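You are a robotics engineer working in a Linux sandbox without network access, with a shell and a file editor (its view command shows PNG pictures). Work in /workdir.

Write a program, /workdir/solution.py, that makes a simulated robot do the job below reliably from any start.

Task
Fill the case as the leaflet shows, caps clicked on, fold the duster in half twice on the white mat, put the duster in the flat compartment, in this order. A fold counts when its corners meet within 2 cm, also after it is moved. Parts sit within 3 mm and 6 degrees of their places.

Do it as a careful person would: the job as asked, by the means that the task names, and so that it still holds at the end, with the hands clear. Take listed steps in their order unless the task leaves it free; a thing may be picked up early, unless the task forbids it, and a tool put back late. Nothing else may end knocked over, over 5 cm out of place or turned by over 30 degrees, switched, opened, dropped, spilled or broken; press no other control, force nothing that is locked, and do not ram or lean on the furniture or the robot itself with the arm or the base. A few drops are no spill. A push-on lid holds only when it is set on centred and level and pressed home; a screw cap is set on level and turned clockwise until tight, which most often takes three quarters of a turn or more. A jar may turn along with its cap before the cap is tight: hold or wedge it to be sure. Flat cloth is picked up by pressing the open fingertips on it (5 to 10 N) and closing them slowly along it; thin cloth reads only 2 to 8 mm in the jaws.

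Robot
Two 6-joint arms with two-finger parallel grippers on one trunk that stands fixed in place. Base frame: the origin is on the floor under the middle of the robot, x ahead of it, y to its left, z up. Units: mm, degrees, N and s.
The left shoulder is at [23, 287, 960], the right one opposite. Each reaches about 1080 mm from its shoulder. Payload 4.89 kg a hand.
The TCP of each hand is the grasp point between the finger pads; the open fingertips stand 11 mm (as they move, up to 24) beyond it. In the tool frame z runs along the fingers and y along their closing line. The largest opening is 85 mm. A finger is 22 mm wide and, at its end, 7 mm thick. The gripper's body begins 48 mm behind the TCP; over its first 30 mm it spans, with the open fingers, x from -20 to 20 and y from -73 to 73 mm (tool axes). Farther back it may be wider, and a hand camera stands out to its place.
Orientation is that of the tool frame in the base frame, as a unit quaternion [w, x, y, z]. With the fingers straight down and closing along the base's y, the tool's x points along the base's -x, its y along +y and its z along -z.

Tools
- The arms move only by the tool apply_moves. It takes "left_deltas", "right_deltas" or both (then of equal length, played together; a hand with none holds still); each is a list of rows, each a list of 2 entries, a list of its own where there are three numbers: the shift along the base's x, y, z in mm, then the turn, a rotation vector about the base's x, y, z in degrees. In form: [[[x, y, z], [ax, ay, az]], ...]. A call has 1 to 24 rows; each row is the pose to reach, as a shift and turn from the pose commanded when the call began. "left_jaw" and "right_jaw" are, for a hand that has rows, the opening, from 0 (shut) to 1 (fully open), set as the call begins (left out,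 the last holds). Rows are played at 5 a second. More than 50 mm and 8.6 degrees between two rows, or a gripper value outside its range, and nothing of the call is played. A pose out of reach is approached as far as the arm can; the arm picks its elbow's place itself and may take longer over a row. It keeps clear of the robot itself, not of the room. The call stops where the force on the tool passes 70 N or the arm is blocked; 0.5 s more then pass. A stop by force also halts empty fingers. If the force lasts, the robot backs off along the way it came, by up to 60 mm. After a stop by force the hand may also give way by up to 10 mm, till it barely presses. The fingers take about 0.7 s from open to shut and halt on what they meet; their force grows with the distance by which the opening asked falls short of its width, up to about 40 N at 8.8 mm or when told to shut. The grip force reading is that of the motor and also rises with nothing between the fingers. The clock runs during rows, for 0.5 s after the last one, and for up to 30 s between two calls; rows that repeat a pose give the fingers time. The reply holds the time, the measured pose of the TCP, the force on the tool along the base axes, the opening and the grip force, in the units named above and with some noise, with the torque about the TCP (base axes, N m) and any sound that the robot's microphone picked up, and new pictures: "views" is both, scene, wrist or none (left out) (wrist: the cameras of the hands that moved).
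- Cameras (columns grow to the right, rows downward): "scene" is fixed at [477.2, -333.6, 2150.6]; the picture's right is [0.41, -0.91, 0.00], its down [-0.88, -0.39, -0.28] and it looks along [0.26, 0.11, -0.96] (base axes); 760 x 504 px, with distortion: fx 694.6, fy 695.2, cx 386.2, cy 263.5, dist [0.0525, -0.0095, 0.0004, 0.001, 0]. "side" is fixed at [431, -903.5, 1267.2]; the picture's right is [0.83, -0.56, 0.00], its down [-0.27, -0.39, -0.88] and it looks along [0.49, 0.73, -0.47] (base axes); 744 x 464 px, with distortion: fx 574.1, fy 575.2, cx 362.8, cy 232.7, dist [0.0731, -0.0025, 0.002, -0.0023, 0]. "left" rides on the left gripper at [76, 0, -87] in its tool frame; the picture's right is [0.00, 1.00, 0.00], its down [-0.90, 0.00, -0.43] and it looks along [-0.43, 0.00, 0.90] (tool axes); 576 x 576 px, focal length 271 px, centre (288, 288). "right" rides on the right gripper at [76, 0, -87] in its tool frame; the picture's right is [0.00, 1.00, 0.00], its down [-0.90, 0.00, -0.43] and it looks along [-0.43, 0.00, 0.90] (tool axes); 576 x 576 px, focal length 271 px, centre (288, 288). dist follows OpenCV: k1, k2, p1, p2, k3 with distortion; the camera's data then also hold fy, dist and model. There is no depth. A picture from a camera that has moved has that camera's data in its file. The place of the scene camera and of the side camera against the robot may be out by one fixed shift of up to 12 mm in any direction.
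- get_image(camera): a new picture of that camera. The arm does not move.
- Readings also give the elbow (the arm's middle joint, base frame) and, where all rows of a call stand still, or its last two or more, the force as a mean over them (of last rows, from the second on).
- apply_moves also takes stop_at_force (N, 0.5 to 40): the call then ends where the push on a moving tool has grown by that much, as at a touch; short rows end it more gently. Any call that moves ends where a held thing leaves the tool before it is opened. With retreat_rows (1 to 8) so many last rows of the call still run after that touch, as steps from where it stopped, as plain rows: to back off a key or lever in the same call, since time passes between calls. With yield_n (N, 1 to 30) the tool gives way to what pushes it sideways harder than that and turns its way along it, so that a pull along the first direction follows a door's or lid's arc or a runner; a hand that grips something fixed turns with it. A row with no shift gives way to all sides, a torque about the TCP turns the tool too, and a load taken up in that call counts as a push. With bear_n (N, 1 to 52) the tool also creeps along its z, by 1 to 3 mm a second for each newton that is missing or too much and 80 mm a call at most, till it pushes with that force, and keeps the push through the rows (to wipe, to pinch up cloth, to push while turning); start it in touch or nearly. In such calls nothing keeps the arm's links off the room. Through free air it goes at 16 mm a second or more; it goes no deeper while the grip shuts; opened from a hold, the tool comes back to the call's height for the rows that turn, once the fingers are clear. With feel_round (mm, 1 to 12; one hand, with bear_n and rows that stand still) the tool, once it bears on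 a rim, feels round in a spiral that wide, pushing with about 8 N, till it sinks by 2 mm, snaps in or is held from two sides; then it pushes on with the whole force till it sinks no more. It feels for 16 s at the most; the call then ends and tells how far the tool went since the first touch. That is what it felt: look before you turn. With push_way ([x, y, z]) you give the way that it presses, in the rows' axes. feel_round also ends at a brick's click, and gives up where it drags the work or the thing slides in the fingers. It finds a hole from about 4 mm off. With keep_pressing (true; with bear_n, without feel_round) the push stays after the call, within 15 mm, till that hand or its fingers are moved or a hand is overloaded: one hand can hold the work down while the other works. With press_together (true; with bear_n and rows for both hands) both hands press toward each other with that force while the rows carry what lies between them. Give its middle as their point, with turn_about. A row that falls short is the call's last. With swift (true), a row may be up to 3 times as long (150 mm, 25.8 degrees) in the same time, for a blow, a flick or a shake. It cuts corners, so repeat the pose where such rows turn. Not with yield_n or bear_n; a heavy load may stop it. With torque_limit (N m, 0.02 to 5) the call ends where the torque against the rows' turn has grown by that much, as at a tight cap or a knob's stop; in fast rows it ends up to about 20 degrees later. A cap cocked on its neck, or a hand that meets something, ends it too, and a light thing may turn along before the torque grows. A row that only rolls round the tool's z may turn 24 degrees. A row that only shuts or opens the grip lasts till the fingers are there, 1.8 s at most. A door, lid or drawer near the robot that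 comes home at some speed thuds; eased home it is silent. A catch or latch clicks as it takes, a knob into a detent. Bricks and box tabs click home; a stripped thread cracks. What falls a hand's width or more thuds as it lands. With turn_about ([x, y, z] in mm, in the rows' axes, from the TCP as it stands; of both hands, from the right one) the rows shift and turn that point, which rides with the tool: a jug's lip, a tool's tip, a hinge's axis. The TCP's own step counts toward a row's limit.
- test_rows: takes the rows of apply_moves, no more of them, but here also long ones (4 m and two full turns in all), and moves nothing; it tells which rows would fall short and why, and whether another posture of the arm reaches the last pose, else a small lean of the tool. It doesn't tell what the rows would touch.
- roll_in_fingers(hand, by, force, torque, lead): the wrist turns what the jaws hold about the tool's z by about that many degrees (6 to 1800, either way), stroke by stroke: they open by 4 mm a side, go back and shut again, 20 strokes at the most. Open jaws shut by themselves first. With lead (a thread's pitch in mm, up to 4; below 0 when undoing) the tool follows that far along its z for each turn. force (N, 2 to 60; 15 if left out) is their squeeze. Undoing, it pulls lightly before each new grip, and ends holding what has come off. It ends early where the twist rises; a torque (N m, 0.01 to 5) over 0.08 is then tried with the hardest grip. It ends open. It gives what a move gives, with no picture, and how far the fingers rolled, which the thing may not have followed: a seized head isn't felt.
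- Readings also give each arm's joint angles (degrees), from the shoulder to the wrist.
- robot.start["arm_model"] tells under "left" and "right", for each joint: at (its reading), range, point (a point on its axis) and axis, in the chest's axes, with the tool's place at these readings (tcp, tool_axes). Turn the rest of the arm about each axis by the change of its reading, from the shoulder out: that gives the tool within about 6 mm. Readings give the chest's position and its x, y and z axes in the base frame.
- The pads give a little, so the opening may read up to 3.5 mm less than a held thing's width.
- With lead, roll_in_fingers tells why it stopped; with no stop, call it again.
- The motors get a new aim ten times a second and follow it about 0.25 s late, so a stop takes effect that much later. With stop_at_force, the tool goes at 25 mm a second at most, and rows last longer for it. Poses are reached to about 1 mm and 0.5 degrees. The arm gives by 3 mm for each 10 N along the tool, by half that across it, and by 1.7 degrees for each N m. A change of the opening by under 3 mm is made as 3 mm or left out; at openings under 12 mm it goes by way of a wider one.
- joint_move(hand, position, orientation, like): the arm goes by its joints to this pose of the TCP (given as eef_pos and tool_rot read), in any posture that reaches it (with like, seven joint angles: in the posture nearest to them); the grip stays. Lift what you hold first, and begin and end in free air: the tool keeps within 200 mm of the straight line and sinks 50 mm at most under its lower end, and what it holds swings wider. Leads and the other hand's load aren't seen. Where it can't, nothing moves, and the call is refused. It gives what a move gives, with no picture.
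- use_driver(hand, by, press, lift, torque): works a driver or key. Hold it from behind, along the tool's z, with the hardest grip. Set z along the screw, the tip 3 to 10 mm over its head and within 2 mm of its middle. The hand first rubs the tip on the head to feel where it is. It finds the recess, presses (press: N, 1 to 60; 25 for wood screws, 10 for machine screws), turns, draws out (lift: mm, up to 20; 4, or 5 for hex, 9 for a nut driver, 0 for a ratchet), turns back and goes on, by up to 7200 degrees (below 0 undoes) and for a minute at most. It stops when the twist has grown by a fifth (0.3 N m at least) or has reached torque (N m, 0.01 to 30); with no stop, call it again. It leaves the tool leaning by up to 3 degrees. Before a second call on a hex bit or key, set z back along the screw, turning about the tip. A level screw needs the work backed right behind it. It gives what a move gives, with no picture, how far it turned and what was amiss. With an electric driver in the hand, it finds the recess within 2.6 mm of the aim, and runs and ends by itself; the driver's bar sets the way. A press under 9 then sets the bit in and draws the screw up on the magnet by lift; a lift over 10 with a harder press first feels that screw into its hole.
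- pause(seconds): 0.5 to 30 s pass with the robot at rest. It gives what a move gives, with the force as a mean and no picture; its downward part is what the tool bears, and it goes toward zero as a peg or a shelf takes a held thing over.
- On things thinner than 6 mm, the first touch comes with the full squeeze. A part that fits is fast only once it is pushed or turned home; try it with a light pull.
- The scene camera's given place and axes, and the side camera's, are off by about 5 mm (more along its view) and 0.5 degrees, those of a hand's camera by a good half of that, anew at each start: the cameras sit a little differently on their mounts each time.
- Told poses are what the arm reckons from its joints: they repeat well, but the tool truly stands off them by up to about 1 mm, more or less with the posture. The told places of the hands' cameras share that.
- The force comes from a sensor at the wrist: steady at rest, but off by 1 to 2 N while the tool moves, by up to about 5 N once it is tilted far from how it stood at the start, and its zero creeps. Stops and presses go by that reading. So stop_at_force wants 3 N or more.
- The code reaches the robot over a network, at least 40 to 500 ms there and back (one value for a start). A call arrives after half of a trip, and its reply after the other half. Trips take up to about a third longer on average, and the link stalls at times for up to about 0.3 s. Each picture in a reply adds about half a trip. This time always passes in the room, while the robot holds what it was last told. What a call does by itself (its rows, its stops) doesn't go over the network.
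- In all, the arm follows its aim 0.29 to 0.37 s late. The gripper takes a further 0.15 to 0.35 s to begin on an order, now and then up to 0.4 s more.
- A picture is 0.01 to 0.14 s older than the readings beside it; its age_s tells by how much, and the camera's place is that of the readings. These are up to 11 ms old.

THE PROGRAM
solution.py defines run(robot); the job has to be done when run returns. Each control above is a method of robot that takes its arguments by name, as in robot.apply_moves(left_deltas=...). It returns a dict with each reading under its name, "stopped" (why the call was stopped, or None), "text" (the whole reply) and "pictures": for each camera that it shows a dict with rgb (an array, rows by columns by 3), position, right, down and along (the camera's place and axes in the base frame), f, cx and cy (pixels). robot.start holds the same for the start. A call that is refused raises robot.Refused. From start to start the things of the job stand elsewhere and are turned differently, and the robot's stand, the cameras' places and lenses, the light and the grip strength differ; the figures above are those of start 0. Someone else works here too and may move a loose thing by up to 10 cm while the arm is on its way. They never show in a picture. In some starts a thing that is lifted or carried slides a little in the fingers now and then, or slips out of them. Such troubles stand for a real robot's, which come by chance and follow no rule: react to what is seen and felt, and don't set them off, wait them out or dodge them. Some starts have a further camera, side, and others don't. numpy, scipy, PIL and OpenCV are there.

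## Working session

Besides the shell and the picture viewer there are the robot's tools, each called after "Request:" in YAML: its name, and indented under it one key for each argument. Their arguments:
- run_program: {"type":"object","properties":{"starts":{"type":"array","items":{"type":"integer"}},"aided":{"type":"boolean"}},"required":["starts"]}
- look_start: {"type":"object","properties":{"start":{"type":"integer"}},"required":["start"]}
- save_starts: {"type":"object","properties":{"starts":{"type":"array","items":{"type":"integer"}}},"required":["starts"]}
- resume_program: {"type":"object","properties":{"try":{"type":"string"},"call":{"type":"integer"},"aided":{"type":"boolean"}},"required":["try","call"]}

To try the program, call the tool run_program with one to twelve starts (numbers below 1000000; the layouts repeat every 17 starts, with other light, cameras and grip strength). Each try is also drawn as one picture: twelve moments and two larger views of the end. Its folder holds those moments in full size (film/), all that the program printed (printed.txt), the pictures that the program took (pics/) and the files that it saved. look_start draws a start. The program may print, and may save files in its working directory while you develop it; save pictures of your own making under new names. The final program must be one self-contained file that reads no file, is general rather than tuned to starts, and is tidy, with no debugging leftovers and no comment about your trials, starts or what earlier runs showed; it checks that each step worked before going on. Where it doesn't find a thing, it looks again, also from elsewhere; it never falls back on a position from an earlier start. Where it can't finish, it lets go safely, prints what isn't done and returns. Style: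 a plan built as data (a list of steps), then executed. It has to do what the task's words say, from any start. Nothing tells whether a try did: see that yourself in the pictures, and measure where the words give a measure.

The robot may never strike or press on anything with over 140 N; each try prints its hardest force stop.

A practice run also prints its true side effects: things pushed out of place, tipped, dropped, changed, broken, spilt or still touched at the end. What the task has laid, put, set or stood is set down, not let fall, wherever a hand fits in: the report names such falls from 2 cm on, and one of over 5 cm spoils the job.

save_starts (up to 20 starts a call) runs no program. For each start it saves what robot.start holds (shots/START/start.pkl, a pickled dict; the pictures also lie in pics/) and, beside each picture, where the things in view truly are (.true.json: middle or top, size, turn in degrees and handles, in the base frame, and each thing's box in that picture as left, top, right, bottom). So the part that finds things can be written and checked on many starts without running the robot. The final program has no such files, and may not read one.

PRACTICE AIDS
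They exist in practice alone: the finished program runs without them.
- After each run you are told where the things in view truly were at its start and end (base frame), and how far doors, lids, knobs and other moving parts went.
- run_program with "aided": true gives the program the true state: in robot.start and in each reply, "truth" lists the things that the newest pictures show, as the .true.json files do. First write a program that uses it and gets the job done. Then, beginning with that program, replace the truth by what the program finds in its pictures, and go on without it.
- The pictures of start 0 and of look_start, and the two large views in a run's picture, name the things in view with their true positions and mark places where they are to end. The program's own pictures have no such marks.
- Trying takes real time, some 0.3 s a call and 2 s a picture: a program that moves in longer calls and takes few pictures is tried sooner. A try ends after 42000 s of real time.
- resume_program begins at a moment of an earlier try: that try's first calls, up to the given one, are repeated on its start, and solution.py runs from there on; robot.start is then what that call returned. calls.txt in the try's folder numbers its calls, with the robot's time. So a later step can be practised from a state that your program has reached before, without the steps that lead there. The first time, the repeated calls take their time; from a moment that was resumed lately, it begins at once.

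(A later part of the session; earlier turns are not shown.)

View /workdir/tmp/m.png

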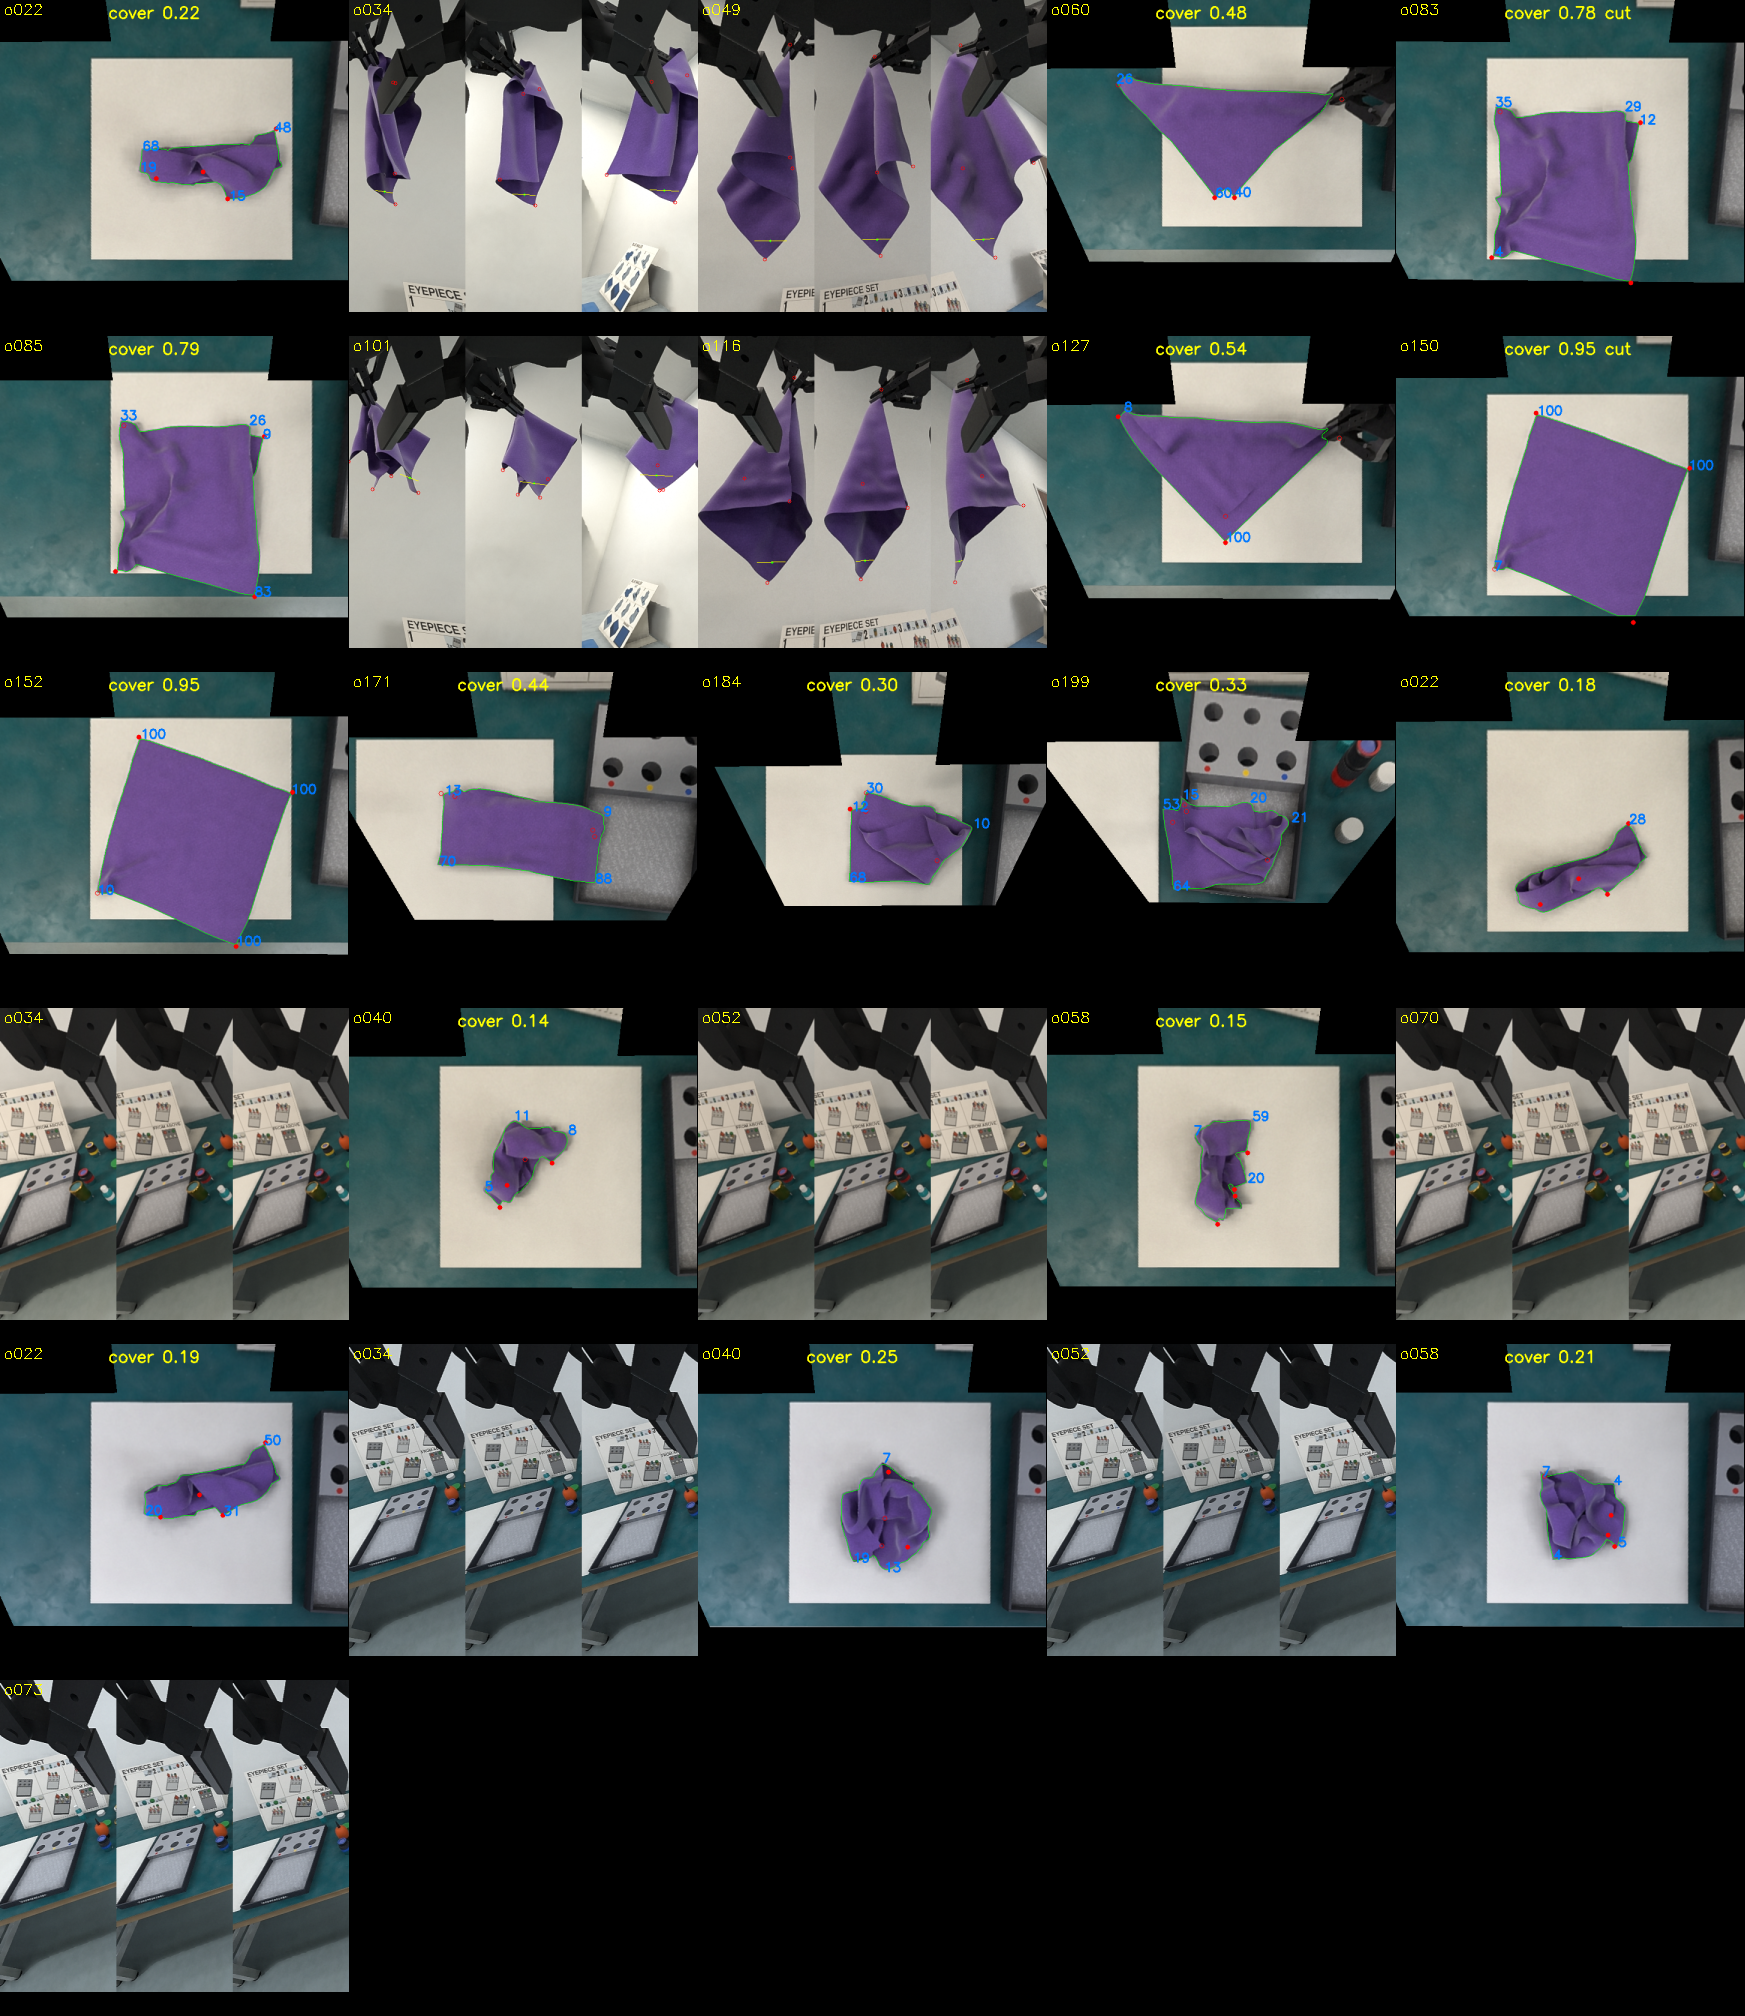

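```bash
cd /workdir && cat src/f_outline.py src/z_plan.py exp/dev.py exp/x_cloth.py exp/lib2.py
```

```text
# ---------------------------------------------------------------- the duster's outline

SIDE = 270.0  # side of the duster
CELL = SIDE / 14  # the height of the smallest pleat that it forms


def purple_mask(plan):
    rgb = cv2.GaussianBlur(plan.rgb, (0, 0), 0.8)
    grey = rgb.min(-1)
    white = np.median(rgb[plan.seen & (grey >= np.percentile(grey[plan.seen], 93))], axis=0)
    r, g, b = np.moveaxis(rgb * (200 / np.maximum(white, 1)), -1, 0)
    mask = (((r + b) / 2 - g) > 0.16 * (g + 25)) & (r > 0.97 * g) & (b > 1.08 * g) & (r < 1.25 * b)
    return cv2.morphologyEx((mask & plan.seen).astype(np.uint8), cv2.MORPH_CLOSE, np.ones((3, 3)))


def fit_line(points):
    """A point on the line through the points, and its direction from the first to the last."""
    middle = points.mean(0)
    along = np.linalg.svd(points - middle, full_matrices=False)[2][0]
    return middle, along * np.sign(along @ (points[-1] - points[0]))


def meet(first, second):
    return first[0] + first[1] * cross2(second[0] - first[0], second[1]) / (cross2(first[1], second[1]) + 1e-9)


@dataclass
class Tip:
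    """A place where the outline comes to a point."""
    index: int
    place: np.ndarray
    inward: np.ndarray
    angle: float
    legs: list  # how far the outline runs straight from here, counter-clockwise and clockwise
    room: float  # how far inwards the cloth is smooth
    shade: float  # how much darker the ground is beside it, which tells of thickness

    @property
    def score(self):
        """How much this looks like one of the duster's own corners, lying free."""
        return float((0.1 + 0.9 * ramp(self.room, 8, 32)) * (0.1 + 0.9 * ramp(abs(self.angle - 88), 30, 10))
                     * (0.15 + 0.85 * ramp(self.shade, 0.2, 0.05)) * ramp(min(self.legs), 8, 28))


class Outline:
    """The duster's silhouette on the table, counter-clockwise in steps of 1 mm."""

    def __init__(self, plan):
        self.plan = plan
        contours, _ = cv2.findContours(purple_mask(plan), cv2.RETR_EXTERNAL, cv2.CHAIN_APPROX_NONE)
        largest = max(contours, key=cv2.contourArea, default=None)
        if largest is None or cv2.contourArea(largest) * plan.scale ** 2 < 2500:
            raise Trouble("the duster is not in view")
        self.hidden = cv2.dilate((~plan.seen).astype(np.uint8), np.ones((7, 7)))
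        self.whole = not self.hidden[largest[:, 0, 1], largest[:, 0, 0]].any()
        points = plan.place(largest[:, 0])
        if cross2(points, np.roll(points, -1, 0)).sum() < 0:
            points = points[::-1]
        points = np.mean([np.roll(points, k, 0) for k in (-2, -1, 0, 1, 2)], axis=0)
        loop = np.vstack([points, points[:1]])
        run = np.concatenate([[0], np.cumsum(np.linalg.norm(np.diff(loop, axis=0), axis=1))])
        self.points = np.column_stack([np.interp(np.arange(0, run[-1]), run, loop[:, k]) for k in (0, 1)])
        moments = cv2.moments(self.points.astype(np.float32))
        self.cover = moments["m00"] / SIDE ** 2
        self.middle = vec(moments["m10"], moments["m01"]) / moments["m00"]
        self.light = np.log(cv2.GaussianBlur(plan.rgb.sum(-1), (0, 0), 1.2) + 10)
        self.slope = np.hypot(cv2.Sobel(self.light, -1, 1, 0), cv2.Sobel(self.light, -1, 0, 1)) / 8
        ahead, behind = (np.roll(self.points, k, 0) - self.points for k in (-13, 13))
        angles = np.degrees(np.arctan2(cross2(ahead, behind), (ahead * behind).sum(1))) % 360
        lowest = np.min([np.roll(angles, k) for k in range(-12, 13)], axis=0)
        self.tips = [self.tip(int(i)) for i in np.flatnonzero((angles == lowest) & (angles < 140))
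                     if not self.sample(self.hidden, self.points[i])]

    def sample(self, image, places):
        cells = np.clip(self.plan.cell(places).round().astype(int), 0, np.array(image.shape[::-1]) - 1)
        return image[cells[..., 1], cells[..., 0]]

    def point(self, index):
        return self.points[index % len(self.points)]

    def straight(self, index, way):
        """How far the outline runs straight from an index on, and the line that it starts along."""
        for length in range(16, 130, 4):
            points = self.point(index + way * np.arange(4, length + 5))
            middle, along = fit_line(points)
            if np.abs(cross2(along, points - middle)).max() > 1.2 + length / 100:
                break
        return length, fit_line(self.point(index + way * np.arange(4, min(length, 36) + 1)))

    def tip(self, index):
        legs, lines = zip(*(self.straight(index, way) for way in (1, -1)))
        ahead, behind = (along for _, along in lines)
        angle = (bearing(behind) - bearing(ahead)) % 360
        inward, place = heading(bearing(ahead) + angle / 2), meet(*lines)
        if norm(place - self.point(index)) > 7:
            place = self.point(index)
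        a, b = np.mgrid[0:60:1.5, 0:60:1.5]
        inside = place + inward * 6.5 + a[..., None] * ahead + b[..., None] * behind
        creases = ((inside - place) @ inward)[self.sample(self.slope, inside) > 0.022]
        shades = []
        for along, side in ((ahead, -90), (behind, 90)):
            edge, out = place + np.arange(6, 26)[:, None] * along, heading(bearing(along) + side)
            shades.append(abs(np.mean(self.sample(self.light, edge + out * 18)
                                      - self.sample(self.light, edge + out * 4.5))))
        return Tip(index, place, inward, angle, list(legs), np.sort(np.r_[creases, [70] * 3])[2], min(shades))

    def bulge(self, first, last):
        """How far the outline between two indices strays from the straight line."""
        points = self.point(np.arange(first, first + (last - first) % len(self.points) + 1))
        return float(np.abs(cross2(unit(points[-1] - points[0]), points - points[0])).max())

    def depth(self, place):
        """How far inside the outline a place lies."""
        return cv2.pointPolygonTest(self.points.astype(np.float32), tuple(map(float, place)), True)

    def beside(self, index, depth):
        """The place that lies `depth` inside the outline at an index, and the way inwards."""
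        middle, along = fit_line(self.point(index + np.arange(-20, 21)))
        inward = heading(bearing(along) + 90)
        return middle + inward * depth, inward

    def hem(self, tip, way):
        """(place, way inwards) for pinching an edge as near to its tip as the fingers find room."""
        for run in range(32, 90, 4):
            place, inward = self.beside(tip.index + way * run, 2 * CELL)
            if self.depth(place + inward * 30) > 14:
                break
        return place, inward

    def edges(self):
        """(likelihood, both hems counter-clockwise) for what may be edges of the duster."""
        found = []
        for first, last in itertools.permutations(self.tips, 2):
            chord = last.place - first.place
            square = [0.1 + tip.score * ramp(abs(wrap(bearing(tip.inward) - bearing(chord) - angle)), 35, 12)
                      for tip, angle in ((first, 45), (last, 135))]
            likely = (ramp(norm(chord) / SIDE, 0.72, 0.97) * ramp(norm(chord) / SIDE, 1.08, 1.03)
                      * ramp(self.bulge(first.index, last.index), 45, 8) * np.sqrt(np.prod(square)))
            if likely > 0.08:
                found.append((likely, (self.hem(first, 1), self.hem(last, -1))))
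        return found

    def farthest(self, place):
        return self.tip(int(np.linalg.norm(self.points - place, axis=1).argmax()))

    def flank(self, held, radius):
        """A place well inside the cloth at a radius from `held`, far to one side of the diagonal from there."""
        angles = np.arange(-80, 81)
        places = held + radius * heading(bearing(self.farthest(held).place - held) + angles).T
        depths = np.array([self.depth(place) for place in places])
        inside = depths >= min(np.clip(0.6 * depths.max(), 36, 58), depths.max() - 2)
        return places[(np.abs(angles) * inside + inside).argmax()]

    def corners(self):
        """The corners of the four-sided shape that fits the outline, counter-clockwise from the near right."""
        box = cv2.boxPoints(cv2.minAreaRect(self.points.astype(np.float32))).astype(float)
        box = np.array(sorted(box, key=lambda corner: bearing(corner - self.middle)))
        marks = [int(np.linalg.norm(self.points - corner, axis=1).argmin()) for corner in box]
        sides = []
        for first, last in zip(marks, np.roll(marks, -1)):
            length = max((last - first) % len(self.points), 20)
            sides.append(fit_line(self.point(first + np.arange(length // 10, length - length // 10))))
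        return np.array([meet(sides[i - 1], sides[i]) for i in range(4)])

    def misfit(self, length, width):
        """By how many millimetres the outline misses an oblong of this size, at its worst."""
        corners = self.corners()
        sides = np.linalg.norm(corners - np.roll(corners, 1, 0), axis=1)
        sizes = min(np.abs(sides - np.roll([length, width] * 2, k)).max() for k in (0, 1))
        gaps = [np.linalg.norm(self.points - corner, axis=1).min() for corner in corners]
        lacking = (length * width - self.cover * SIDE ** 2) / (length + width)
        return max(sizes, *gaps, lacking, 99 * (not self.whole))


class Dangle:
    """The lowest end of the hanging duster, carved out of space by pictures from several sides."""

    def __init__(self, views, top):
        points = top + np.mgrid[-120:121:2.5, -120:121:2.5, -410:-90:2.5].reshape(3, -1).T
        for view in views:
            mask = cv2.dilate((colours(view)["purple"] > 0.4) * view.free, np.ones((5, 5)))
            column, row = np.clip(view.project(points).round().astype(int), 0, len(mask) - 1).T
            points = points[mask[row, column] > 0]
        self.hold = None
        if len(points) < 200:
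            return
        above = points[:, 2] - np.sort(points[:, 2])[3]
        self.end = points[above < 5].mean(0)
        slab = points[(np.abs(above - 18) < 6) & (np.linalg.norm(points - self.end, axis=1) < 50)]
        self.hold = slab.mean(0)
        sights = np.array([bearing(self.hold - view.position) for view in views])
        widths = np.ptp(slab[:, :2] @ heading(sights + 90), axis=0) - 7
        bearings = np.arange(-90, 90, 5)
        shares = np.abs(np.sin(np.radians(bearings[:, None] - sights)))
        sizes = np.clip(shares @ widths / (shares ** 2).sum(1), 20, 55)
        self.bearing = bearings[((shares * sizes[:, None] - widths) ** 2).sum(1).argmin()]  # of the end's face
        self.widths = widths
        self.length = norm(top - self.end)


# ---------------------------------------------------------------- the job

PLAN = [
    ("find the case", "bench", "locate_case"),
    ("find the parts", "bench", "survey"),
    ("put the tube in", "bench", "seat", "tube"),
    ("put the bottle in", "bench", "seat", "bottle"),
    ("put the blower in", "bench", "seat", "blower"),
    ("put the blue eyepiece in", "bench", "seat", "blue eyepiece"),
    ("put the yellow eyepiece in", "bench", "seat", "yellow eyepiece"),
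    ("put the red eyepiece in", "bench", "seat", "red eyepiece"),
    ("cap the bottle", "bench", "cap", "teal cap", "bottle"),
    ("cap the tube", "bench", "cap", "green cap", "tube"),
    ("cap the blue eyepiece", "bench", "cap", "white cap", "blue eyepiece"),
    ("cap the yellow eyepiece", "bench", "cap", "white cap", "yellow eyepiece"),
    ("cap the red eyepiece", "bench", "cap", "white cap", "red eyepiece"),
]


def run(robot):
    rig = Rig(robot)
    bench = Bench(rig)
    workers = {"bench": bench}
    for index, (_, worker, action, *arguments) in enumerate(PLAN):
        try:
            getattr(workers[worker], action)(*arguments)
        except (Trouble, robot.Refused) as trouble:
            print(f"Stopped, since {trouble}. Not done:", "; ".join(step[0] for step in PLAN[index:]))
            break
    else:
        print("Done.")
    if bench.carried:
        bench.put_back()
    rig.travel(PARKED, LEVEL + 100)


# ================================================================ dev hooks (not part of the final program)
import time, pickle, os, traceback, sys
np.set_printoptions(suppress=True)
T0=time.time(); DEV={'n':0,'truth':None,'img':0}
def P(*a):
    with open('log.txt','a') as f: print(*a,file=f)
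def thing(name):
    r=[t for t in (DEV['truth'] or []) if t['name']==name]
    return r[0] if r else None
def true_corners():
    d=thing('duster'); return None if d is None else np.array(d['own_corners'])
_init=Rig.__init__
def _rinit(s,robot):
    if 'arm_model' not in robot.start:
        st=pickle.load(open('/workdir/shots/1/start.pkl','rb')); robot.start['arm_model']=st['arm_model']
    DEV['truth']=robot.start.get('truth'); _init(s,robot)
Rig.__init__=_rinit
_call=Rig.call
def _c(s,control,**a):
    r=_call(s,control,**a); DEV['n']+=1
    if r.get('truth'): DEV['truth']=r['truth']
    fr=[f.name for f in traceback.extract_stack()[:-1] if f.name not in('move','go','shift','stay','travel','view','run','<module>','follow','_c','wrapped','_run_module_as_main','_run_code','snap')][-2:]
    hs=[h for h in HANDS if h+'_deltas' in a or a.get('hand')==h]
    ex=[l for l in r['text'].split('\n') if not l.startswith(('left_','right_','chest','t:','left joints','right joints')) and l.strip() and control!='get_image']
    d=thing('duster') if DEV.get('cloth') else None
    P('#%d t=%.0f r=%.0f'%(DEV['n'],s.reading['t'],time.time()-T0),'/'.join(fr),control if control!='apply_moves' else '',*['%s%s F%s g%.1f/%.0f'%(h[0],s.position(h),s.force(h).round(0).astype(int),s.gap(h),s.reading[h+'_gripper_force']) for h in hs],
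      '' if d is None else ('%s '%str(np.array(d['own_corners']).astype(int).tolist()).replace(' ','') if DEV['cloth']>1 or control=='get_image' else '')+'%.2f z%d'%(d['lies_open'],d['top_z']),' | '.join(ex).replace('stopped in row','STOP').replace('; the commanded pose','#').split('#')[0].replace('the force on the tool changed by as much as was asked','force')[:500])
    return r
Rig.call=_c
NAMES={'red eyepiece':'red eyepiece','yellow eyepiece':'yellow eyepiece','blue eyepiece':'blue eyepiece','brass extender tube':'tube','lens fluid bottle':'bottle','orange dust blower':'blower','white eye cap':'white cap','green tube cap':'green cap','teal bottle cap':'teal cap'}
def tr(name): return [(t['centre'],t['tilt']) for t in (DEV['truth'] or []) if NAMES.get(t['name'])==name]
def spy(owner,name,after=None):
    f=owner[name] if isinstance(owner,dict) else getattr(owner,name)
    def wrapped(*a,**k):
        if after is None: P('=====',name,[x for x in a[1:] if isinstance(x,(str,int,float))])
        r=f(*a,**k)
        if after: P('  >>',name,after(r,*a))
        return r
    if isinstance(owner,dict): owner[name]=wrapped
    else: setattr(owner,name,wrapped)
spy(Bench,'seat'); spy(Bench,'cap'); spy(Bench,'survey'); spy(Bench,'put_back'); spy(Bench,'press')
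spy(Bench,'plan_hold',lambda r,*a:np.round(r))
spy(Bench,'lower',lambda r,*a:round(r,1))
spy(Bench,'shows',lambda r,s,n,*a:(r,tr(n)))
spy(Bench,'follow_case',lambda r,s:(s.case.middle.round(1),round(s.case.yaw,2)))
spy(Bench,'notice',lambda r,s,v:(len(r),len(s.loose),sum(s.left.values()),'WRONG' if DEV['truth'] and any(tr(n) and min(norm(np.array(c[:2])-p) for c,_ in tr(n))>10 for n,p in s.loose) else '',' '.join('%s%s'%(n[:3]+n[-3:],p.round().astype(int).tolist()) for n,p in s.loose)))
spy(globals(),'fit_part',lambda r,v,n,f:(n,r.round(1),(r-f[:2]).round(1),min([(np.array(c[:2])-r).round(1).tolist() for c,_ in tr(n)],key=norm,default=None)))
spy(globals(),'fit_mount',lambda r,s,*a:(r[0].round(2),r[1].round(1),round(r[2],2),[len(d) for _,d in s]))
if 1:
    _oi=Outline.__init__
    def _o(s,plan,*a,**k):
        name='o%03d'%DEV['n']; C=true_corners()
        im=np.clip(plan.rgb[:,:,::-1]*(215/np.percentile(plan.rgb,97)),0,255).astype(np.uint8).copy()
        pickle.dump(dict(rgb=plan.rgb.astype(np.uint8),seen=plan.seen,origin=plan.origin,scale=plan.scale,true=C),open(name+'.pkl','wb'))
        try: _oi(s,plan,*a,**k)
        except Trouble: cv2.imwrite(name+'.png',im); raise
        cv2.polylines(im,[plan.cell(s.points).round().astype(np.int32)],True,(0,255,0),1)
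        if C is not None:
            for i,c in enumerate(C): cv2.circle(im,tuple(plan.cell(c).round().astype(int).tolist()),4,(0,0,255),-1 if c[2]<747 else 1)
        im=np.ascontiguousarray(im.transpose(1,0,2)[::-1,::-1]); H,W=im.shape[:2]
        def near(t): return '' if C is None else '*%d'%np.linalg.norm(C[:,:2]-t.place,axis=1).argmin() if np.linalg.norm(C[:,:2]-t.place,axis=1).min()<9 else ''
        for t in s.tips:
            x,y=plan.cell(t.place)
            if t.score>0.04: cv2.putText(im,'%d'%(100*t.score),(int(W-y),int(H-x)),0,0.7,(255,120,0),2)
        cv2.putText(im,'cover %.2f %s'%(s.cover,'' if s.whole else 'cut'),(200,90),0,0.9,(0,255,255),2)
        cv2.imwrite(name+'.png',im[60:-60,20:-80]); P('OUTLINE',name,'cover %.3f'%s.cover,'whole',s.whole,'tips',' '.join('%s%s:%.2f'%(t.place.round().astype(int).tolist(),near(t),t.score) for t in s.tips if t.score>0.08 or near(t)),*quad(s))
    Outline.__init__=_o
    for _n in ('lay_triangle','take_apex','smooth','drape','halve','quarter','stow','lay_halves'): spy(Duster,_n)
    spy(Duster,'pinch',lambda r,s,g,*a:(r,' '.join('%s%.1f/%.0f(rise %.1f lean %.0f)'%(h[0].upper(),s.rig.gap(h),s.rig.reading[h+'_gripper_force'],g[h].rise,np.degrees(np.arccos(min(1,-g[h].upright.apply(UP)[2])))) for h in g)))
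    _di=Dangle.__init__
    def _d(s,views,top):
        name='o%03d'%DEV['n']; C=true_corners(); pickle.dump(dict(views=[v.__dict__ for v in views],top=top,true=C),open('d%03d.pkl'%DEV['n'],'wb'))
        ims=[v.rgb[:,:,::-1].copy() for v in views]
        try:
            _di(s,views,top)
            if s.hold is None: return P('DANGLE none')
            for v,im in zip(views,ims):
                cv2.circle(im,tuple(v.project(s.hold).round().astype(int).tolist()),2,(0,255,0),-1)
                cv2.line(im,*[tuple(v.project(s.hold+at(heading(s.bearing)*k,0)).round().astype(int).tolist()) for k in (-22,22)],(0,255,255),1)
            P('DANGLE',name,'len %.0f'%s.length,'end',(s.end-top).round(),'hold',(s.hold-s.end).round(),'bearing',s.bearing,'widths',s.widths.round(),'' if C is None else 'true %d %s'%(np.linalg.norm(C-s.end,axis=1).argmin(),(C[np.linalg.norm(C-s.end,axis=1).argmin()]-s.end).round()))
        finally:
            cuts=[]
            for v,im in zip(views,ims):
                for c in ([] if C is None else C): cv2.circle(im,tuple(v.project(c).round().astype(int).tolist()),3,(0,0,255),1)
                x=int(np.clip(v.project(top-UP*300)[0],97,479)); cuts.append(im[:520,x-97:x+97][::-1,::-1])
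            cv2.imwrite(name+'.png',np.hstack(cuts))
    Dangle.__init__=_d
    spy(Duster,'catch',lambda r,s,h,d:(r,'%s%.1f/%.0f'%(h[0].upper(),s.rig.gap(h),s.rig.reading[h+'_gripper_force']),None if true_corners() is None else min((s.rig.rotation(h).inv().apply(c-s.rig.position(h)).round().tolist() for c in true_corners()),key=norm)))
    spy(Duster,'pluck',lambda r,s,o:(r,'L%.1f/%.0f'%(s.rig.gap(LEFT),s.rig.reading['left_gripper_force'])))
    spy(Outline,'misfit',lambda r,*a:round(r,1))
    def quad(s):
        if s.cover<0.2: return []
        Q=s.corners(); C=true_corners(); out=['\n  QUAD sides',[round(norm(Q[i]-Q[i-1])) for i in (1,2,3,0)],'gaps',[round(np.linalg.norm(s.points-q,axis=1).min()) for q in Q]]
        if C is not None:
            D=sorted(round(norm(a-b)) for a,b in itertools.combinations(C,2))
            out+=['TRUE d',D if D[0]<45 else '',str([(C[i]-at(Q[np.linalg.norm(Q-C[i,:2],axis=1).argmin()],742)).round().astype(int).tolist() for i in range(4)]).replace(' ','')]
        return out
def cloth_setup(robot):
    rig=Rig(robot); DEV['cloth']=1; b=Bench(rig)
    c=thing('eyepiece case'); m=thing('white mat')
    if c is None or m is None:
        rig.call('get_image',camera='scene'); c=thing('eyepiece case'); m=thing('white mat')
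    b.case=Case(c['centre'][:2],c['yaw']+90)
    b.tops={n:BED+KINDS[n].height+3 for n in HOLES}
    d=Duster(rig,b); d.mat=np.array(m['top'][:2])
    return rig,b,d

ROUNDS=3; FLAT=25
def run(robot):
    rig,b,d=cloth_setup(robot); DEV['cloth']=2; tops=b.tops; b.tops={}
    try:
        b.locate_case(); d.locate_mat(); b.tops=tops
        P('MAT',d.mat,thing('white mat')['top'])
        d.spread(); d.halve(); d.quarter(); d.stow()
    except Trouble as e: P('TROUBLE',e)
def variant():
    q=open('/workdir/exp/queue').read().strip().split('\n'); open('/workdir/exp/queue','w').write('\n'.join(q[1:])); P('NOTE',q[0]); return eval('dict(%s)'%q[0])
MOUNTS={(740,200):[0.94,-0.85,7.59,0.07,-0.24,-0.09],(790,300):[0.68,-1.47,7.06,0.16,-0.25,-0.09],(440,50):[2.46,1.22,3.17,-0.04,-0.08,-0.05]}
def setup(robot):
    rig,b,d=cloth_setup(robot); DEV['cloth']=2
    rig.mounts[LEFT]=np.array(MOUNTS.get(tuple(d.mat.round().astype(int).tolist()),[0,0,4,0,0,0]),float)
    return rig,b,d
def tilted(way,angle):
    "fingertips swing towards way"
    return Rotation.from_rotvec(at(heading(bearing(way)-90),0)*angle,degrees=True)
def run(robot):
    try: run1(robot)
    except Trouble as e: P('TROUBLE',e)
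```

```bash
cd /workdir && cat src/a_base.py src/b_rig.py
```

```text
"""Fill the eyepiece case, click the caps on, fold the duster twice and put it away."""
import itertools
from dataclasses import dataclass

import cv2
import numpy as np
from scipy.optimize import least_squares
from scipy.spatial.transform import Rotation

LEFT, RIGHT = "left", "right"
HANDS = (LEFT, RIGHT)
UP = np.array([0.0, 0.0, 1.0])
JAW_MAX = 85.0
CAMERA = np.array([76.0, 0.0, -87.0])  # hand camera in the tool frame
TIP = 24.0  # how far the shut fingertips stand beyond the TCP


class Trouble(Exception):
    """A step cannot be finished."""


# ---------------------------------------------------------------- geometry

def vec(*values):
    return np.array(values, float)


def at(xy, z):
    return vec(xy[0], xy[1], z)


def norm(v):
    return float(np.linalg.norm(v))


def unit(v):
    return np.asarray(v, float) / max(norm(v), 1e-9)


def heading(angle):
    return vec(np.cos(np.radians(angle)), np.sin(np.radians(angle)))


def bearing(v):
    return float(np.degrees(np.arctan2(v[1], v[0])))


def wrap(angle, period=360.0):
    return (angle + period / 2) % period - period / 2


def ramp(x, zero, one):
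    return np.clip((x - zero) / (one - zero), 0, 1)


def cross2(a, b):
    return a[..., 0] * b[..., 1] - a[..., 1] * b[..., 0]


def turn(axis, angle):
    return Rotation.from_euler(axis, angle, degrees=True)


def tool(yaw=0.0, lean=0.0):
    """Fingers down, closing across the bearing `yaw`, their tips leaning towards it by `lean`."""
    return turn("z", yaw) * turn("y", -lean) * Rotation.from_quat([0, 1, 0, 0])


# ---------------------------------------------------------------- arm

class Arm:
    """Reach of one arm, from the robot's own arm model."""

    def __init__(self, model, chest):
        points = np.array(model["point"], float)
        axes = np.array(model["axis"], float)
        tcp = np.array(model["tcp"], float)
        along = np.array(model["tool_axes"], float)[2]
        flat = lambda v: v - axes[1] * (v @ axes[1])
        self.base = points[0] + chest
        self.upper = norm(flat(points[3] - points[1]))
        self.fore = norm(flat(points[4] - points[3]))
        self.hand = float((tcp - points[5]) @ along)
        wrist = tcp - self.hand * along
        self.knuckle = norm(wrist - points[5])
        self.offset = float((wrist - points[0]) @ axes[1])

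    def plane(self, position, rotation):
        """Bearing of the arm's plane and the distance from the shoulder to the forearm's end."""
        along = rotation.apply(UP)
        wrist = position - self.hand * along - self.base
        radius = max(norm(wrist[:2]), abs(self.offset) + 1)
        azimuth = bearing(wrist) - np.degrees(np.arcsin(self.offset / radius))
        normal = at(heading(azimuth + 90), 0)
        end = wrist - self.offset * normal - self.knuckle * unit(np.cross(along, normal))
        return azimuth, norm(end)

    def slack(self, position, rotation):
        """Millimetres that the arm has to spare at this pose, before it is stretched out or meets its shoulder."""
        wrist = position - self.hand * rotation.apply(UP) - self.base
        return min(self.upper + self.fore - self.plane(position, rotation)[1],
                   norm(wrist[:2]) - 280 + 0.8 * max(wrist[2] - 72, 0))

    def radial(self, position):
        return bearing(np.asarray(position)[:2] - self.base[:2])

    def eased(self, position, rotation, slack=18.0):
        """The rotation, leaned outwards or inwards no more than it takes to reach the position."""
        axis = at(heading(self.radial(position) - 90), 0)
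        outwards = 1 if norm(position[:2] - self.base[:2]) > 500 else -1
        for lean in outwards * np.arange(0, 62, 2):
            leaned = Rotation.from_rotvec(axis * lean, degrees=True) * rotation
            if self.slack(position, leaned) >= slack:
                break
        return leaned

    def skew(self, position, rotation):
        """Angle between the hand and the arm's plane; at 90 degrees the wrist locks."""
        normal = at(heading(self.plane(position, rotation)[0] + 90), 0)
        return float(np.degrees(np.arcsin(abs(rotation.apply(UP) @ normal))))

    def twist(self, position, rotation):
        """Turn of the last wrist joint, 0 with the camera towards the shoulder."""
        normal = at(heading(self.plane(position, rotation)[0] + 90), 0)
        local = rotation.inv().apply(normal)
        return float(np.degrees(np.arctan2(-local[0], local[1])))


# ---------------------------------------------------------------- cameras

class View:
    """One picture with the camera's place and lens."""

    def __init__(self, picture, mount=None, jaws_open=False):
        self.rgb = np.ascontiguousarray(picture["rgb"])
        self.free = np.ones(self.rgb.shape[:2], np.uint8)  # where the picture shows the room
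        if mount is not None:
            self.free[318:] = 0
            self.free[318:440, 212:364] = jaws_open
        self.told_position = np.array(picture["position"], float)
        told = np.column_stack([picture[k] for k in ("right", "down", "along")])
        self.told_axes = Rotation.from_matrix(told).as_matrix()
        self.focal = vec(picture["f"], picture.get("fy", picture["f"]))
        self.centre = vec(picture["cx"], picture["cy"]) - 0.5
        self.dist = np.array(picture.get("dist", np.zeros(5)), float)
        self.correct(np.zeros(6) if mount is None else mount)

    def correct(self, mount):
        """Apply a shift (mm) and a turn (degrees) of the camera, both in its own axes."""
        self.position = self.told_position + self.told_axes @ mount[:3]
        self.axes = self.told_axes @ Rotation.from_rotvec(mount[3:], degrees=True).as_matrix()

    def project(self, points):
        local = (np.asarray(points, float) - self.position) @ self.axes
        depth = np.maximum(local[..., 2], 1.0)
        x, y = np.clip(local[..., 0] / depth, -2, 2), np.clip(local[..., 1] / depth, -2, 2)
        k1, k2, p1, p2, k3 = self.dist
        r2 = x * x + y * y
        gain = 1 + r2 * (k1 + r2 * (k2 + r2 * k3))
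        bent = np.stack([x * gain + 2 * p1 * x * y + p2 * (r2 + 2 * x * x),
                         y * gain + 2 * p2 * x * y + p1 * (r2 + 2 * y * y)], -1)
        return bent * self.focal + self.centre

    def on_plane(self, pixels, z):
        """Where the rays through the pixels meet the height z."""
        pixels = np.asarray(pixels, float)
        scaled = ((pixels - self.centre) / self.focal).reshape(-1, 1, 2)
        ideal = cv2.undistortPoints(scaled, np.eye(3), self.dist).reshape(pixels.shape)
        rays = np.concatenate([ideal, np.ones_like(ideal[..., :1])], -1) @ self.axes.T
        return self.position + rays * ((z - self.position[2]) / rays[..., 2])[..., None]

    def sees(self, pixels):
        """Whether pixels lie in the picture and are not known to be hidden."""
        inside = ((pixels >= 2) & (pixels < vec(*self.free.shape[::-1]) - 3)).all(-1)
        return inside & (self.sample(pixels, self.free) > 0)

    def hide(self, points):
        """Take what lies behind a solid, given by points round it, for unseen."""
        cv2.fillConvexPoly(self.free, cv2.convexHull(self.project(points).round().astype(np.int32)), 0)

    def sample(self, pixels, image=None):
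        image = self.rgb if image is None else image
        grid = np.asarray(pixels, np.float32)
        flat = grid.reshape(-1, grid.shape[-2] if grid.ndim > 1 else 1, 2)
        values = cv2.remap(image, flat, None, cv2.INTER_LINEAR, borderMode=cv2.BORDER_REPLICATE)
        return values.reshape(grid.shape[:-1] + image.shape[2:])


class Plan:
    """A picture redrawn as a ground plan at one height; columns run along x, rows along y."""

    def __init__(self, view, middle, half, z, scale=1.0):
        self.view, self.scale = view, scale
        self.origin = np.asarray(middle[:2], float) - half
        xs, ys = (np.arange(0, 2 * h, scale) for h in np.broadcast_to(half, 2))
        x, y = np.meshgrid(xs + self.origin[0], ys + self.origin[1])
        self.pixels = view.project(np.stack([x, y, np.full_like(x, z)], -1))
        self.seen = view.sees(self.pixels)

    def of(self, image):
        """An image that is aligned with the picture, redrawn; zero where the picture shows nothing."""
        values = self.view.sample(self.pixels, image.astype(np.float32))
        values[~self.seen] = 0
        return values

    @property
    def rgb(self):
        return self.of(self.view.rgb)

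    def ring_mean(self, image, inner, outer):
        """For each cell, the mean of the redrawn image over a ring (mm) round it."""
        reach = np.arange(-np.ceil(outer / self.scale), np.ceil(outer / self.scale) + 1) * self.scale
        radius = np.hypot(*np.meshgrid(reach, reach))
        soft = self.scale / 2
        kernel = ramp(radius, outer + soft, outer - soft) * (ramp(radius, inner - soft, inner + soft) if inner else 1)
        return cv2.filter2D(self.of(image), -1, kernel / kernel.sum(), borderType=cv2.BORDER_CONSTANT)

    def peaks(self, score, least, apart, count):
        """(score, place) of the best cells, at least `apart` mm from each other."""
        score, found = score.astype(np.float32), []
        while len(found) < count:
            _, best, _, cell = cv2.minMaxLoc(score)
            if best < least:
                break
            found.append((best, self.place(cell)))
            cv2.circle(score, cell, int(apart / self.scale), 0, -1)
        return found

    def place(self, cells):
        return self.origin + np.asarray(cells, float) * self.scale

    def places(self):
        return self.place(np.stack(np.indices(self.seen.shape)[::-1], -1))

    def cell(self, places):
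        return (np.asarray(places, float)[..., :2] - self.origin) / self.scale


# ---------------------------------------------------------------- motion

class Rig:
    """The robot's controls, with absolute poses and the latest readings."""

    def __init__(self, robot):
        self.robot = robot
        self.reading = robot.start
        chest = np.array(robot.start["chest position"], float)
        self.arms = {hand: Arm(robot.start["arm_model"][hand], chest) for hand in HANDS}
        self.mounts = {hand: np.zeros(6) for hand in HANDS}
        self.snaps = 0

    def position(self, hand):
        return np.array(self.reading[hand + "_eef_pos"], float)

    def rotation(self, hand):
        w, x, y, z = self.reading[hand + "_tool_rot"]
        return Rotation.from_quat([x, y, z, w])

    def force(self, hand):
        return np.array(self.reading[hand + "_contact_force"], float)

    def gap(self, hand):
        return float(self.reading[hand + "_finger_gap"])

    def call(self, control, **arguments):
        reply = getattr(self.robot, control)(**arguments)
        if LEFT + "_eef_pos" in reply:
            self.reading = reply
        self.snaps += any(sound in str(reply.get("heard")) for sound in ("snap", "click"))
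        return reply

    def view(self, camera):
        reply = self.call("get_image", camera=camera)
        return View(reply["pictures"][camera], self.mounts.get(camera), camera in HANDS and self.gap(camera) > 80)

    def turning(self, hand, start, end):
        """Rotation along a leg as a function of its fraction, never through the wrist's stop."""
        first, last = (self.arms[hand].twist(*pose) for pose in (start, end))
        roll = first - last if abs(first - last) > 130 else 0.0
        rest = (end[1] * turn("z", -roll) * start[1].inv()).as_rotvec()
        angle = abs(roll) + np.degrees(norm(rest))
        return angle, lambda f: Rotation.from_rotvec(rest * f) * start[1] * turn("z", roll * f)

    def move(self, paths, jaw=None, step=46.0, spin=8.0, dwell=0, **options):
        """Take each hand through its list of (position, rotation); None keeps either as it is.

        Returns why the robot stopped early, or None.
        """
        rows = {hand: [] for hand in paths}
        now = {hand: (self.position(hand), self.rotation(hand)) for hand in paths}
        for leg in zip(*paths.values()):
            ends = {hand: (now[hand][0] if p is None else np.asarray(p, float),
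                           now[hand][1] if r is None else r) for hand, (p, r) in zip(paths, leg)}
            turns = {hand: self.turning(hand, now[hand], ends[hand]) for hand in paths}
            count = max(max(norm(ends[h][0] - now[h][0]) / step, turns[h][0] / spin) for h in paths)
            count = max(1, int(np.ceil(count - 1e-6)))
            for hand in paths:
                shift = ends[hand][0] - now[hand][0]
                rows[hand] += [(now[hand][0] + shift * i / count, turns[hand][1](i / count))
                               for i in range(1, count + 1)]
            now = ends
        for poses in rows.values():
            poses += poses[-1:] * dwell
        total = len(next(iter(rows.values())))
        size = int(np.ceil(total / np.ceil(total / 24)))
        origins = {hand: (self.position(hand), self.rotation(hand)) for hand in paths}
        for first in range(0, total, size):
            arguments = dict(options)
            for hand, poses in rows.items():
                p0, r0 = poses[first - 1] if first else origins[hand]
                arguments[hand + "_deltas"] = [
                    [(p - p0).tolist(), (r * r0.inv()).as_rotvec(degrees=True).tolist()]
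                    for p, r in poses[first:first + size]]
                opening = jaw.get(hand) if isinstance(jaw, dict) else jaw
                if opening is not None:
                    arguments[hand + "_jaw"] = float(np.clip(opening / JAW_MAX, 0, 1))
            stopped = self.call("apply_moves", **arguments)["stopped"]
            if stopped:
                return stopped
        return None

    def go(self, hand, position=None, rotation=None, **options):
        return self.move({hand: [(position, rotation)]}, **options)

    def shift(self, hands, by, **options):
        return self.move({hand: [(self.position(hand) + by, None)] for hand in hands}, **options)

    def stay(self, hands, **options):
        return self.move({hand: [(None, None)] for hand in hands}, **options)

    def travel(self, goals, level, **options):
        """Go to each hand's (position, rotation), sideways only at or above the height `level`."""
        paths = {}
        for hand, (position, rotation) in goals.items():
            arm, here, held = self.arms[hand], self.position(hand), self.rotation(hand)
            rise, above = at(here, max(here[2], level)), at(position, max(position[2], level))
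            paths[hand] = [(rise, arm.eased(rise, held, 8)), (above, arm.eased(above, rotation, 8)),
                           (position, rotation)]
        stands = {hand: [self.position(hand)] + [p for p, _ in path] for hand, path in paths.items()}
        legs = [i for i in range(3) if i == 1 or any(norm(s[i + 1] - s[i]) > 1 for s in stands.values())]
        return self.move({hand: [path[i] for i in legs] for hand, path in paths.items()}, **options)

    def viewpoint(self, hand, target, distance, yaw, lean=0.0):
        """Tool pose that has the target in the middle of the free part of the hand's picture."""
        ray = turn("y", -6).apply(UP)
        for extra in range(0, 45, 3):
            rotation = tool(yaw, lean + extra)
            position = target - rotation.apply(CAMERA + ray * distance)
            if self.arms[hand].slack(position, rotation) > 15:
                break
        return position, rotation
```

```bash
cd /workdir && grep -nE '^#(2[3-9]|3[0-9]) ' runs/048_start1/log.txt | cut -c1-420 | head -20; grep -nE '^#(2[6-9]|3[0-4]) ' runs/048_start14/log.txt | cut -c1-420 | head -20; grep -nE '^#(4[89]|5[0-4]) ' runs/048_start0/log.txt | cut -c1-420
```

```text
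28:#23 t=40 r=116 spread/pluck  l[593.3 363.3 846. ] F[0 0 0] g56.4/0 [[568,380,743],[611,316,743],[703,233,743],[585,268,743]] 0.19 z795 
29:#24 t=42 r=127 spread/pluck  l[593.1 363.9 784.7] F[0 0 1] g56.4/0 [[568,380,743],[611,316,743],[703,233,743],[585,268,743]] 0.20 z793 
30:#25 t=45 r=170 spread/pluck  l[593.3 363.6 784.7] F[0 0 1] g11.6/39 [[568,380,743],[611,314,743],[703,233,743],[585,268,743]] 0.18 z797 
31:#26 t=47 r=210 pluck/carry  l[ 592.5  364.3 1095.9] F[1 0 0] g11.6/39 [[586,420,1026],[615,341,1018],[639,370,917],[566,331,990]] 0.12 z1109 
32:#27 t=51 r=276 pluck/carry  l[ 625.   241.9 1468.1] F[1 0 0] g10.9/36 [[611,223,1355],[696,257,1446],[687,250,1350],[656,195,1409]] 0.13 z1503 
34:#28 t=53 r=307 hang_by_diagonal/inspect  r[ 341.1 -446.4 1126.2] F[ 0 -2 -1] g85.1/0 [[610,224,1354],[695,258,1446],[686,252,1349],[654,191,1409]] 0.13 z1502 right hand out of reach, approached as far as the arm can: row 6 (row 6: the arm would meet the robot's body; short by 23.0 mm and 3.0 degrees)
35:#29 t=58 r=391 hang_by_diagonal/inspect pause [[610,224,1354],[695,258,1446],[686,251,1349],[655,193,1408]] 0.13 z1502 
36:#30 t=58 r=396 hang_by_diagonal/inspect get_image [[610,224,1354],[695,257,1446],[686,251,1349],[655,193,1409]] 0.13 z1502 
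37:#31 t=60 r=413 hang_by_diagonal/inspect  r[ 341.2 -445.5 1127.3] F[ 0 -2 -1] g85.1/0 [[610,224,1354],[695,257,1446],[686,251,1349],[655,193,1409]] 0.13 z1502 right hand out of reach, approached as far as the arm can: row 1 (row 1: the arm would meet the robot's body; short by 42.0 mm and 6.0 degrees)
38:#32 t=60 r=417 hang_by_diagonal/inspect get_image [[610,224,1354],[695,257,1446],[686,251,1349],[655,193,1408]] 0.13 z1502 
39:#33 t=61 r=437 hang_by_diagonal/inspect  r[ 343.1 -444.  1127.3] F[ 0 -3 -1] g85.1/0 [[611,224,1354],[695,257,1446],[685,251,1349],[655,193,1408]] 0.13 z1502 right hand out of reach, approached as far as the arm can: row 1 (row 1: the arm would meet the robot's body; short by 41.0 mm and 6.0 degrees)
40:#34 t=61 r=442 hang_by_diagonal/inspect get_image [[610,224,1354],[695,257,1446],[686,251,1349],[655,193,1409]] 0.13 z1502 
42:#35 t=64 r=479 spread/put_down  r[ 299.7 -679.5 1080. ] F[0 0 1] g85.1/0 [[610,225,1354],[695,258,1446],[686,253,1349],[655,194,1408]] 0.13 z1502 
43:#36 t=68 r=558 put_down/carry  l[691.9 341.2 795.9] F[ 0 -1  1] g10.9/35 [[623,369,743],[706,327,752],[660,357,742],[697,282,743]] 0.14 z810 
44:#37 t=71 r=591 put_down/let_go  l[691.8 341.3 795.7] F[ 0 -1  0] g49.5/0 [[623,369,743],[704,327,755],[660,357,743],[697,282,742]] 0.14 z810 
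45:#38 t=72 r=603 put_down/let_go  l[691.2 341.1 855.7] F[0 0 0] g49.5/0 [[623,369,743],[704,327,755],[660,357,743],[697,282,742]] 0.14 z808 
46:#39 t=74 r=608 spread/look  l[ 710.1  300.4 1052.8] F[0 0 1] g85.1/0 r[ 299.7 -679.6 1080. ] F[0 0 0] g85.1/0 [[623,369,743],[703,327,755],[660,357,743],[697,282,742]] 0.14 z807 
31:#26 t=46 r=174 pluck/carry  l[ 813.3  244.2 1096.3] F[ 0  0 -1] g2.0/37 [[769,279,907],[834,277,780],[839,174,865],[799,257,1029]] 0.15 z1094 
32:#27 t=49 r=209 pluck/carry  l[ 684.  186. 1468.] F[ 0 -2 -1] g2.0/37 [[677,237,1261],[730,124,1196],[760,199,1290],[705,169,1432]] 0.14 z1491 
34:#28 t=51 r=236 hang_by_diagonal/inspect  r[ 363.5 -428.7 1133.3] F[0 0 0] g85.2/0 [[689,229,1257],[728,124,1196],[765,192,1290],[706,169,1431]] 0.14 z1491 right hand out of reach, approached as far as the arm can: row 6 (row 6: the arm would meet the robot's body; short by 4.0 mm and 0.0 degrees)
35:#29 t=57 r=298 hang_by_diagonal/inspect pause [[689,228,1257],[731,122,1196],[765,192,1290],[707,168,1431]] 0.14 z1491 
36:#30 t=57 r=303 hang_by_diagonal/inspect get_image [[689,228,1257],[731,122,1196],[765,192,1290],[707,168,1431]] 0.14 z1491 
37:#31 t=58 r=314 hang_by_diagonal/inspect  r[ 365.1 -426.2 1133.8] F[ 0 -1  0] g85.2/0 [[689,228,1257],[731,122,1196],[765,192,1290],[707,168,1431]] 0.14 z1491 right hand out of reach, approached as far as the arm can: row 1 (row 1: the arm would meet the robot's body; short by 40.0 mm and 6.0 degrees)
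38:#32 t=58 r=317 hang_by_diagonal/inspect get_image [[689,228,1257],[731,122,1196],[765,192,1290],[707,168,1431]] 0.14 z1491 
39:#33 t=59 r=327 hang_by_diagonal/inspect  r[ 370.5 -418.6 1136. ] F[ 0 -1  0] g85.2/0 [[689,228,1257],[731,122,1196],[765,192,1290],[707,168,1431]] 0.14 z1491 right hand out of reach, approached as far as the arm can: row 1 (row 1: the arm would meet the robot's body; short by 33.0 mm and 5.0 degrees)
40:#34 t=59 r=329 hang_by_diagonal/inspect get_image [[688,228,1257],[731,122,1196],[765,192,1290],[707,168,1431]] 0.14 z1491 
57:#48 t=108 r=893 hang_by_diagonal/inspect  l[ 727.4  250.4 1292.4] F[-1  0 -2] g85.2/0 [[736,36,1283],[782,70,1549],[842,42,1298],[802,58,1169]] 0.13 z1549 
58:#49 t=108 r=895 hang_by_diagonal/inspect get_image [[735,35,1283],[782,70,1549],[842,41,1298],[802,57,1169]] 0.13 z1549 
60:#50 t=111 r=917 hang_by_diagonal/catch  l[ 756.4  187.  1177. ] F[ 0 -2 -2] g70.4/0 [[735,35,1283],[782,69,1549],[842,41,1298],[802,58,1169]] 0.13 z1549 left hand out of reach, approached as far as the arm can: row 6 (row 6: joint 4 at its end (1 is at the shoulder); short by 19.0 mm and 6.0 degrees)
61:#51 t=113 r=940 hang_by_diagonal/catch  l[ 812.    65.  1180.7] F[ 0 -2 -1] g70.4/0 [[735,35,1283],[781,70,1549],[842,42,1298],[802,58,1169]] 0.13 z1549 
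62:#52 t=115 r=961 hang_by_diagonal/catch  l[ 812.    64.9 1180.5] F[ 0 -2 -1] g24.8/0 [[733,33,1284],[781,70,1549],[843,44,1297],[807,61,1169]] 0.14 z1549 
63:#53 t=117 r=990 hang_by_diagonal/catch  l[ 812.    64.9 1180.5] F[ 0 -1 -1] g1.5/40 [[730,28,1285],[781,70,1549],[840,47,1297],[813,63,1169]] 0.13 z1549 
65:#54 t=122 r=1056 wheel/carry  l[ 754.   250.2 1363.3] F[-1  0 -1] g1.5/40 r[ 782.6 -102.1 1363.2] F[3 4 4] g1.5/40 [[779,72,1196],[811,-109,1368],[812,115,1216],[754,262,1363]] 0.26 z1382 
```

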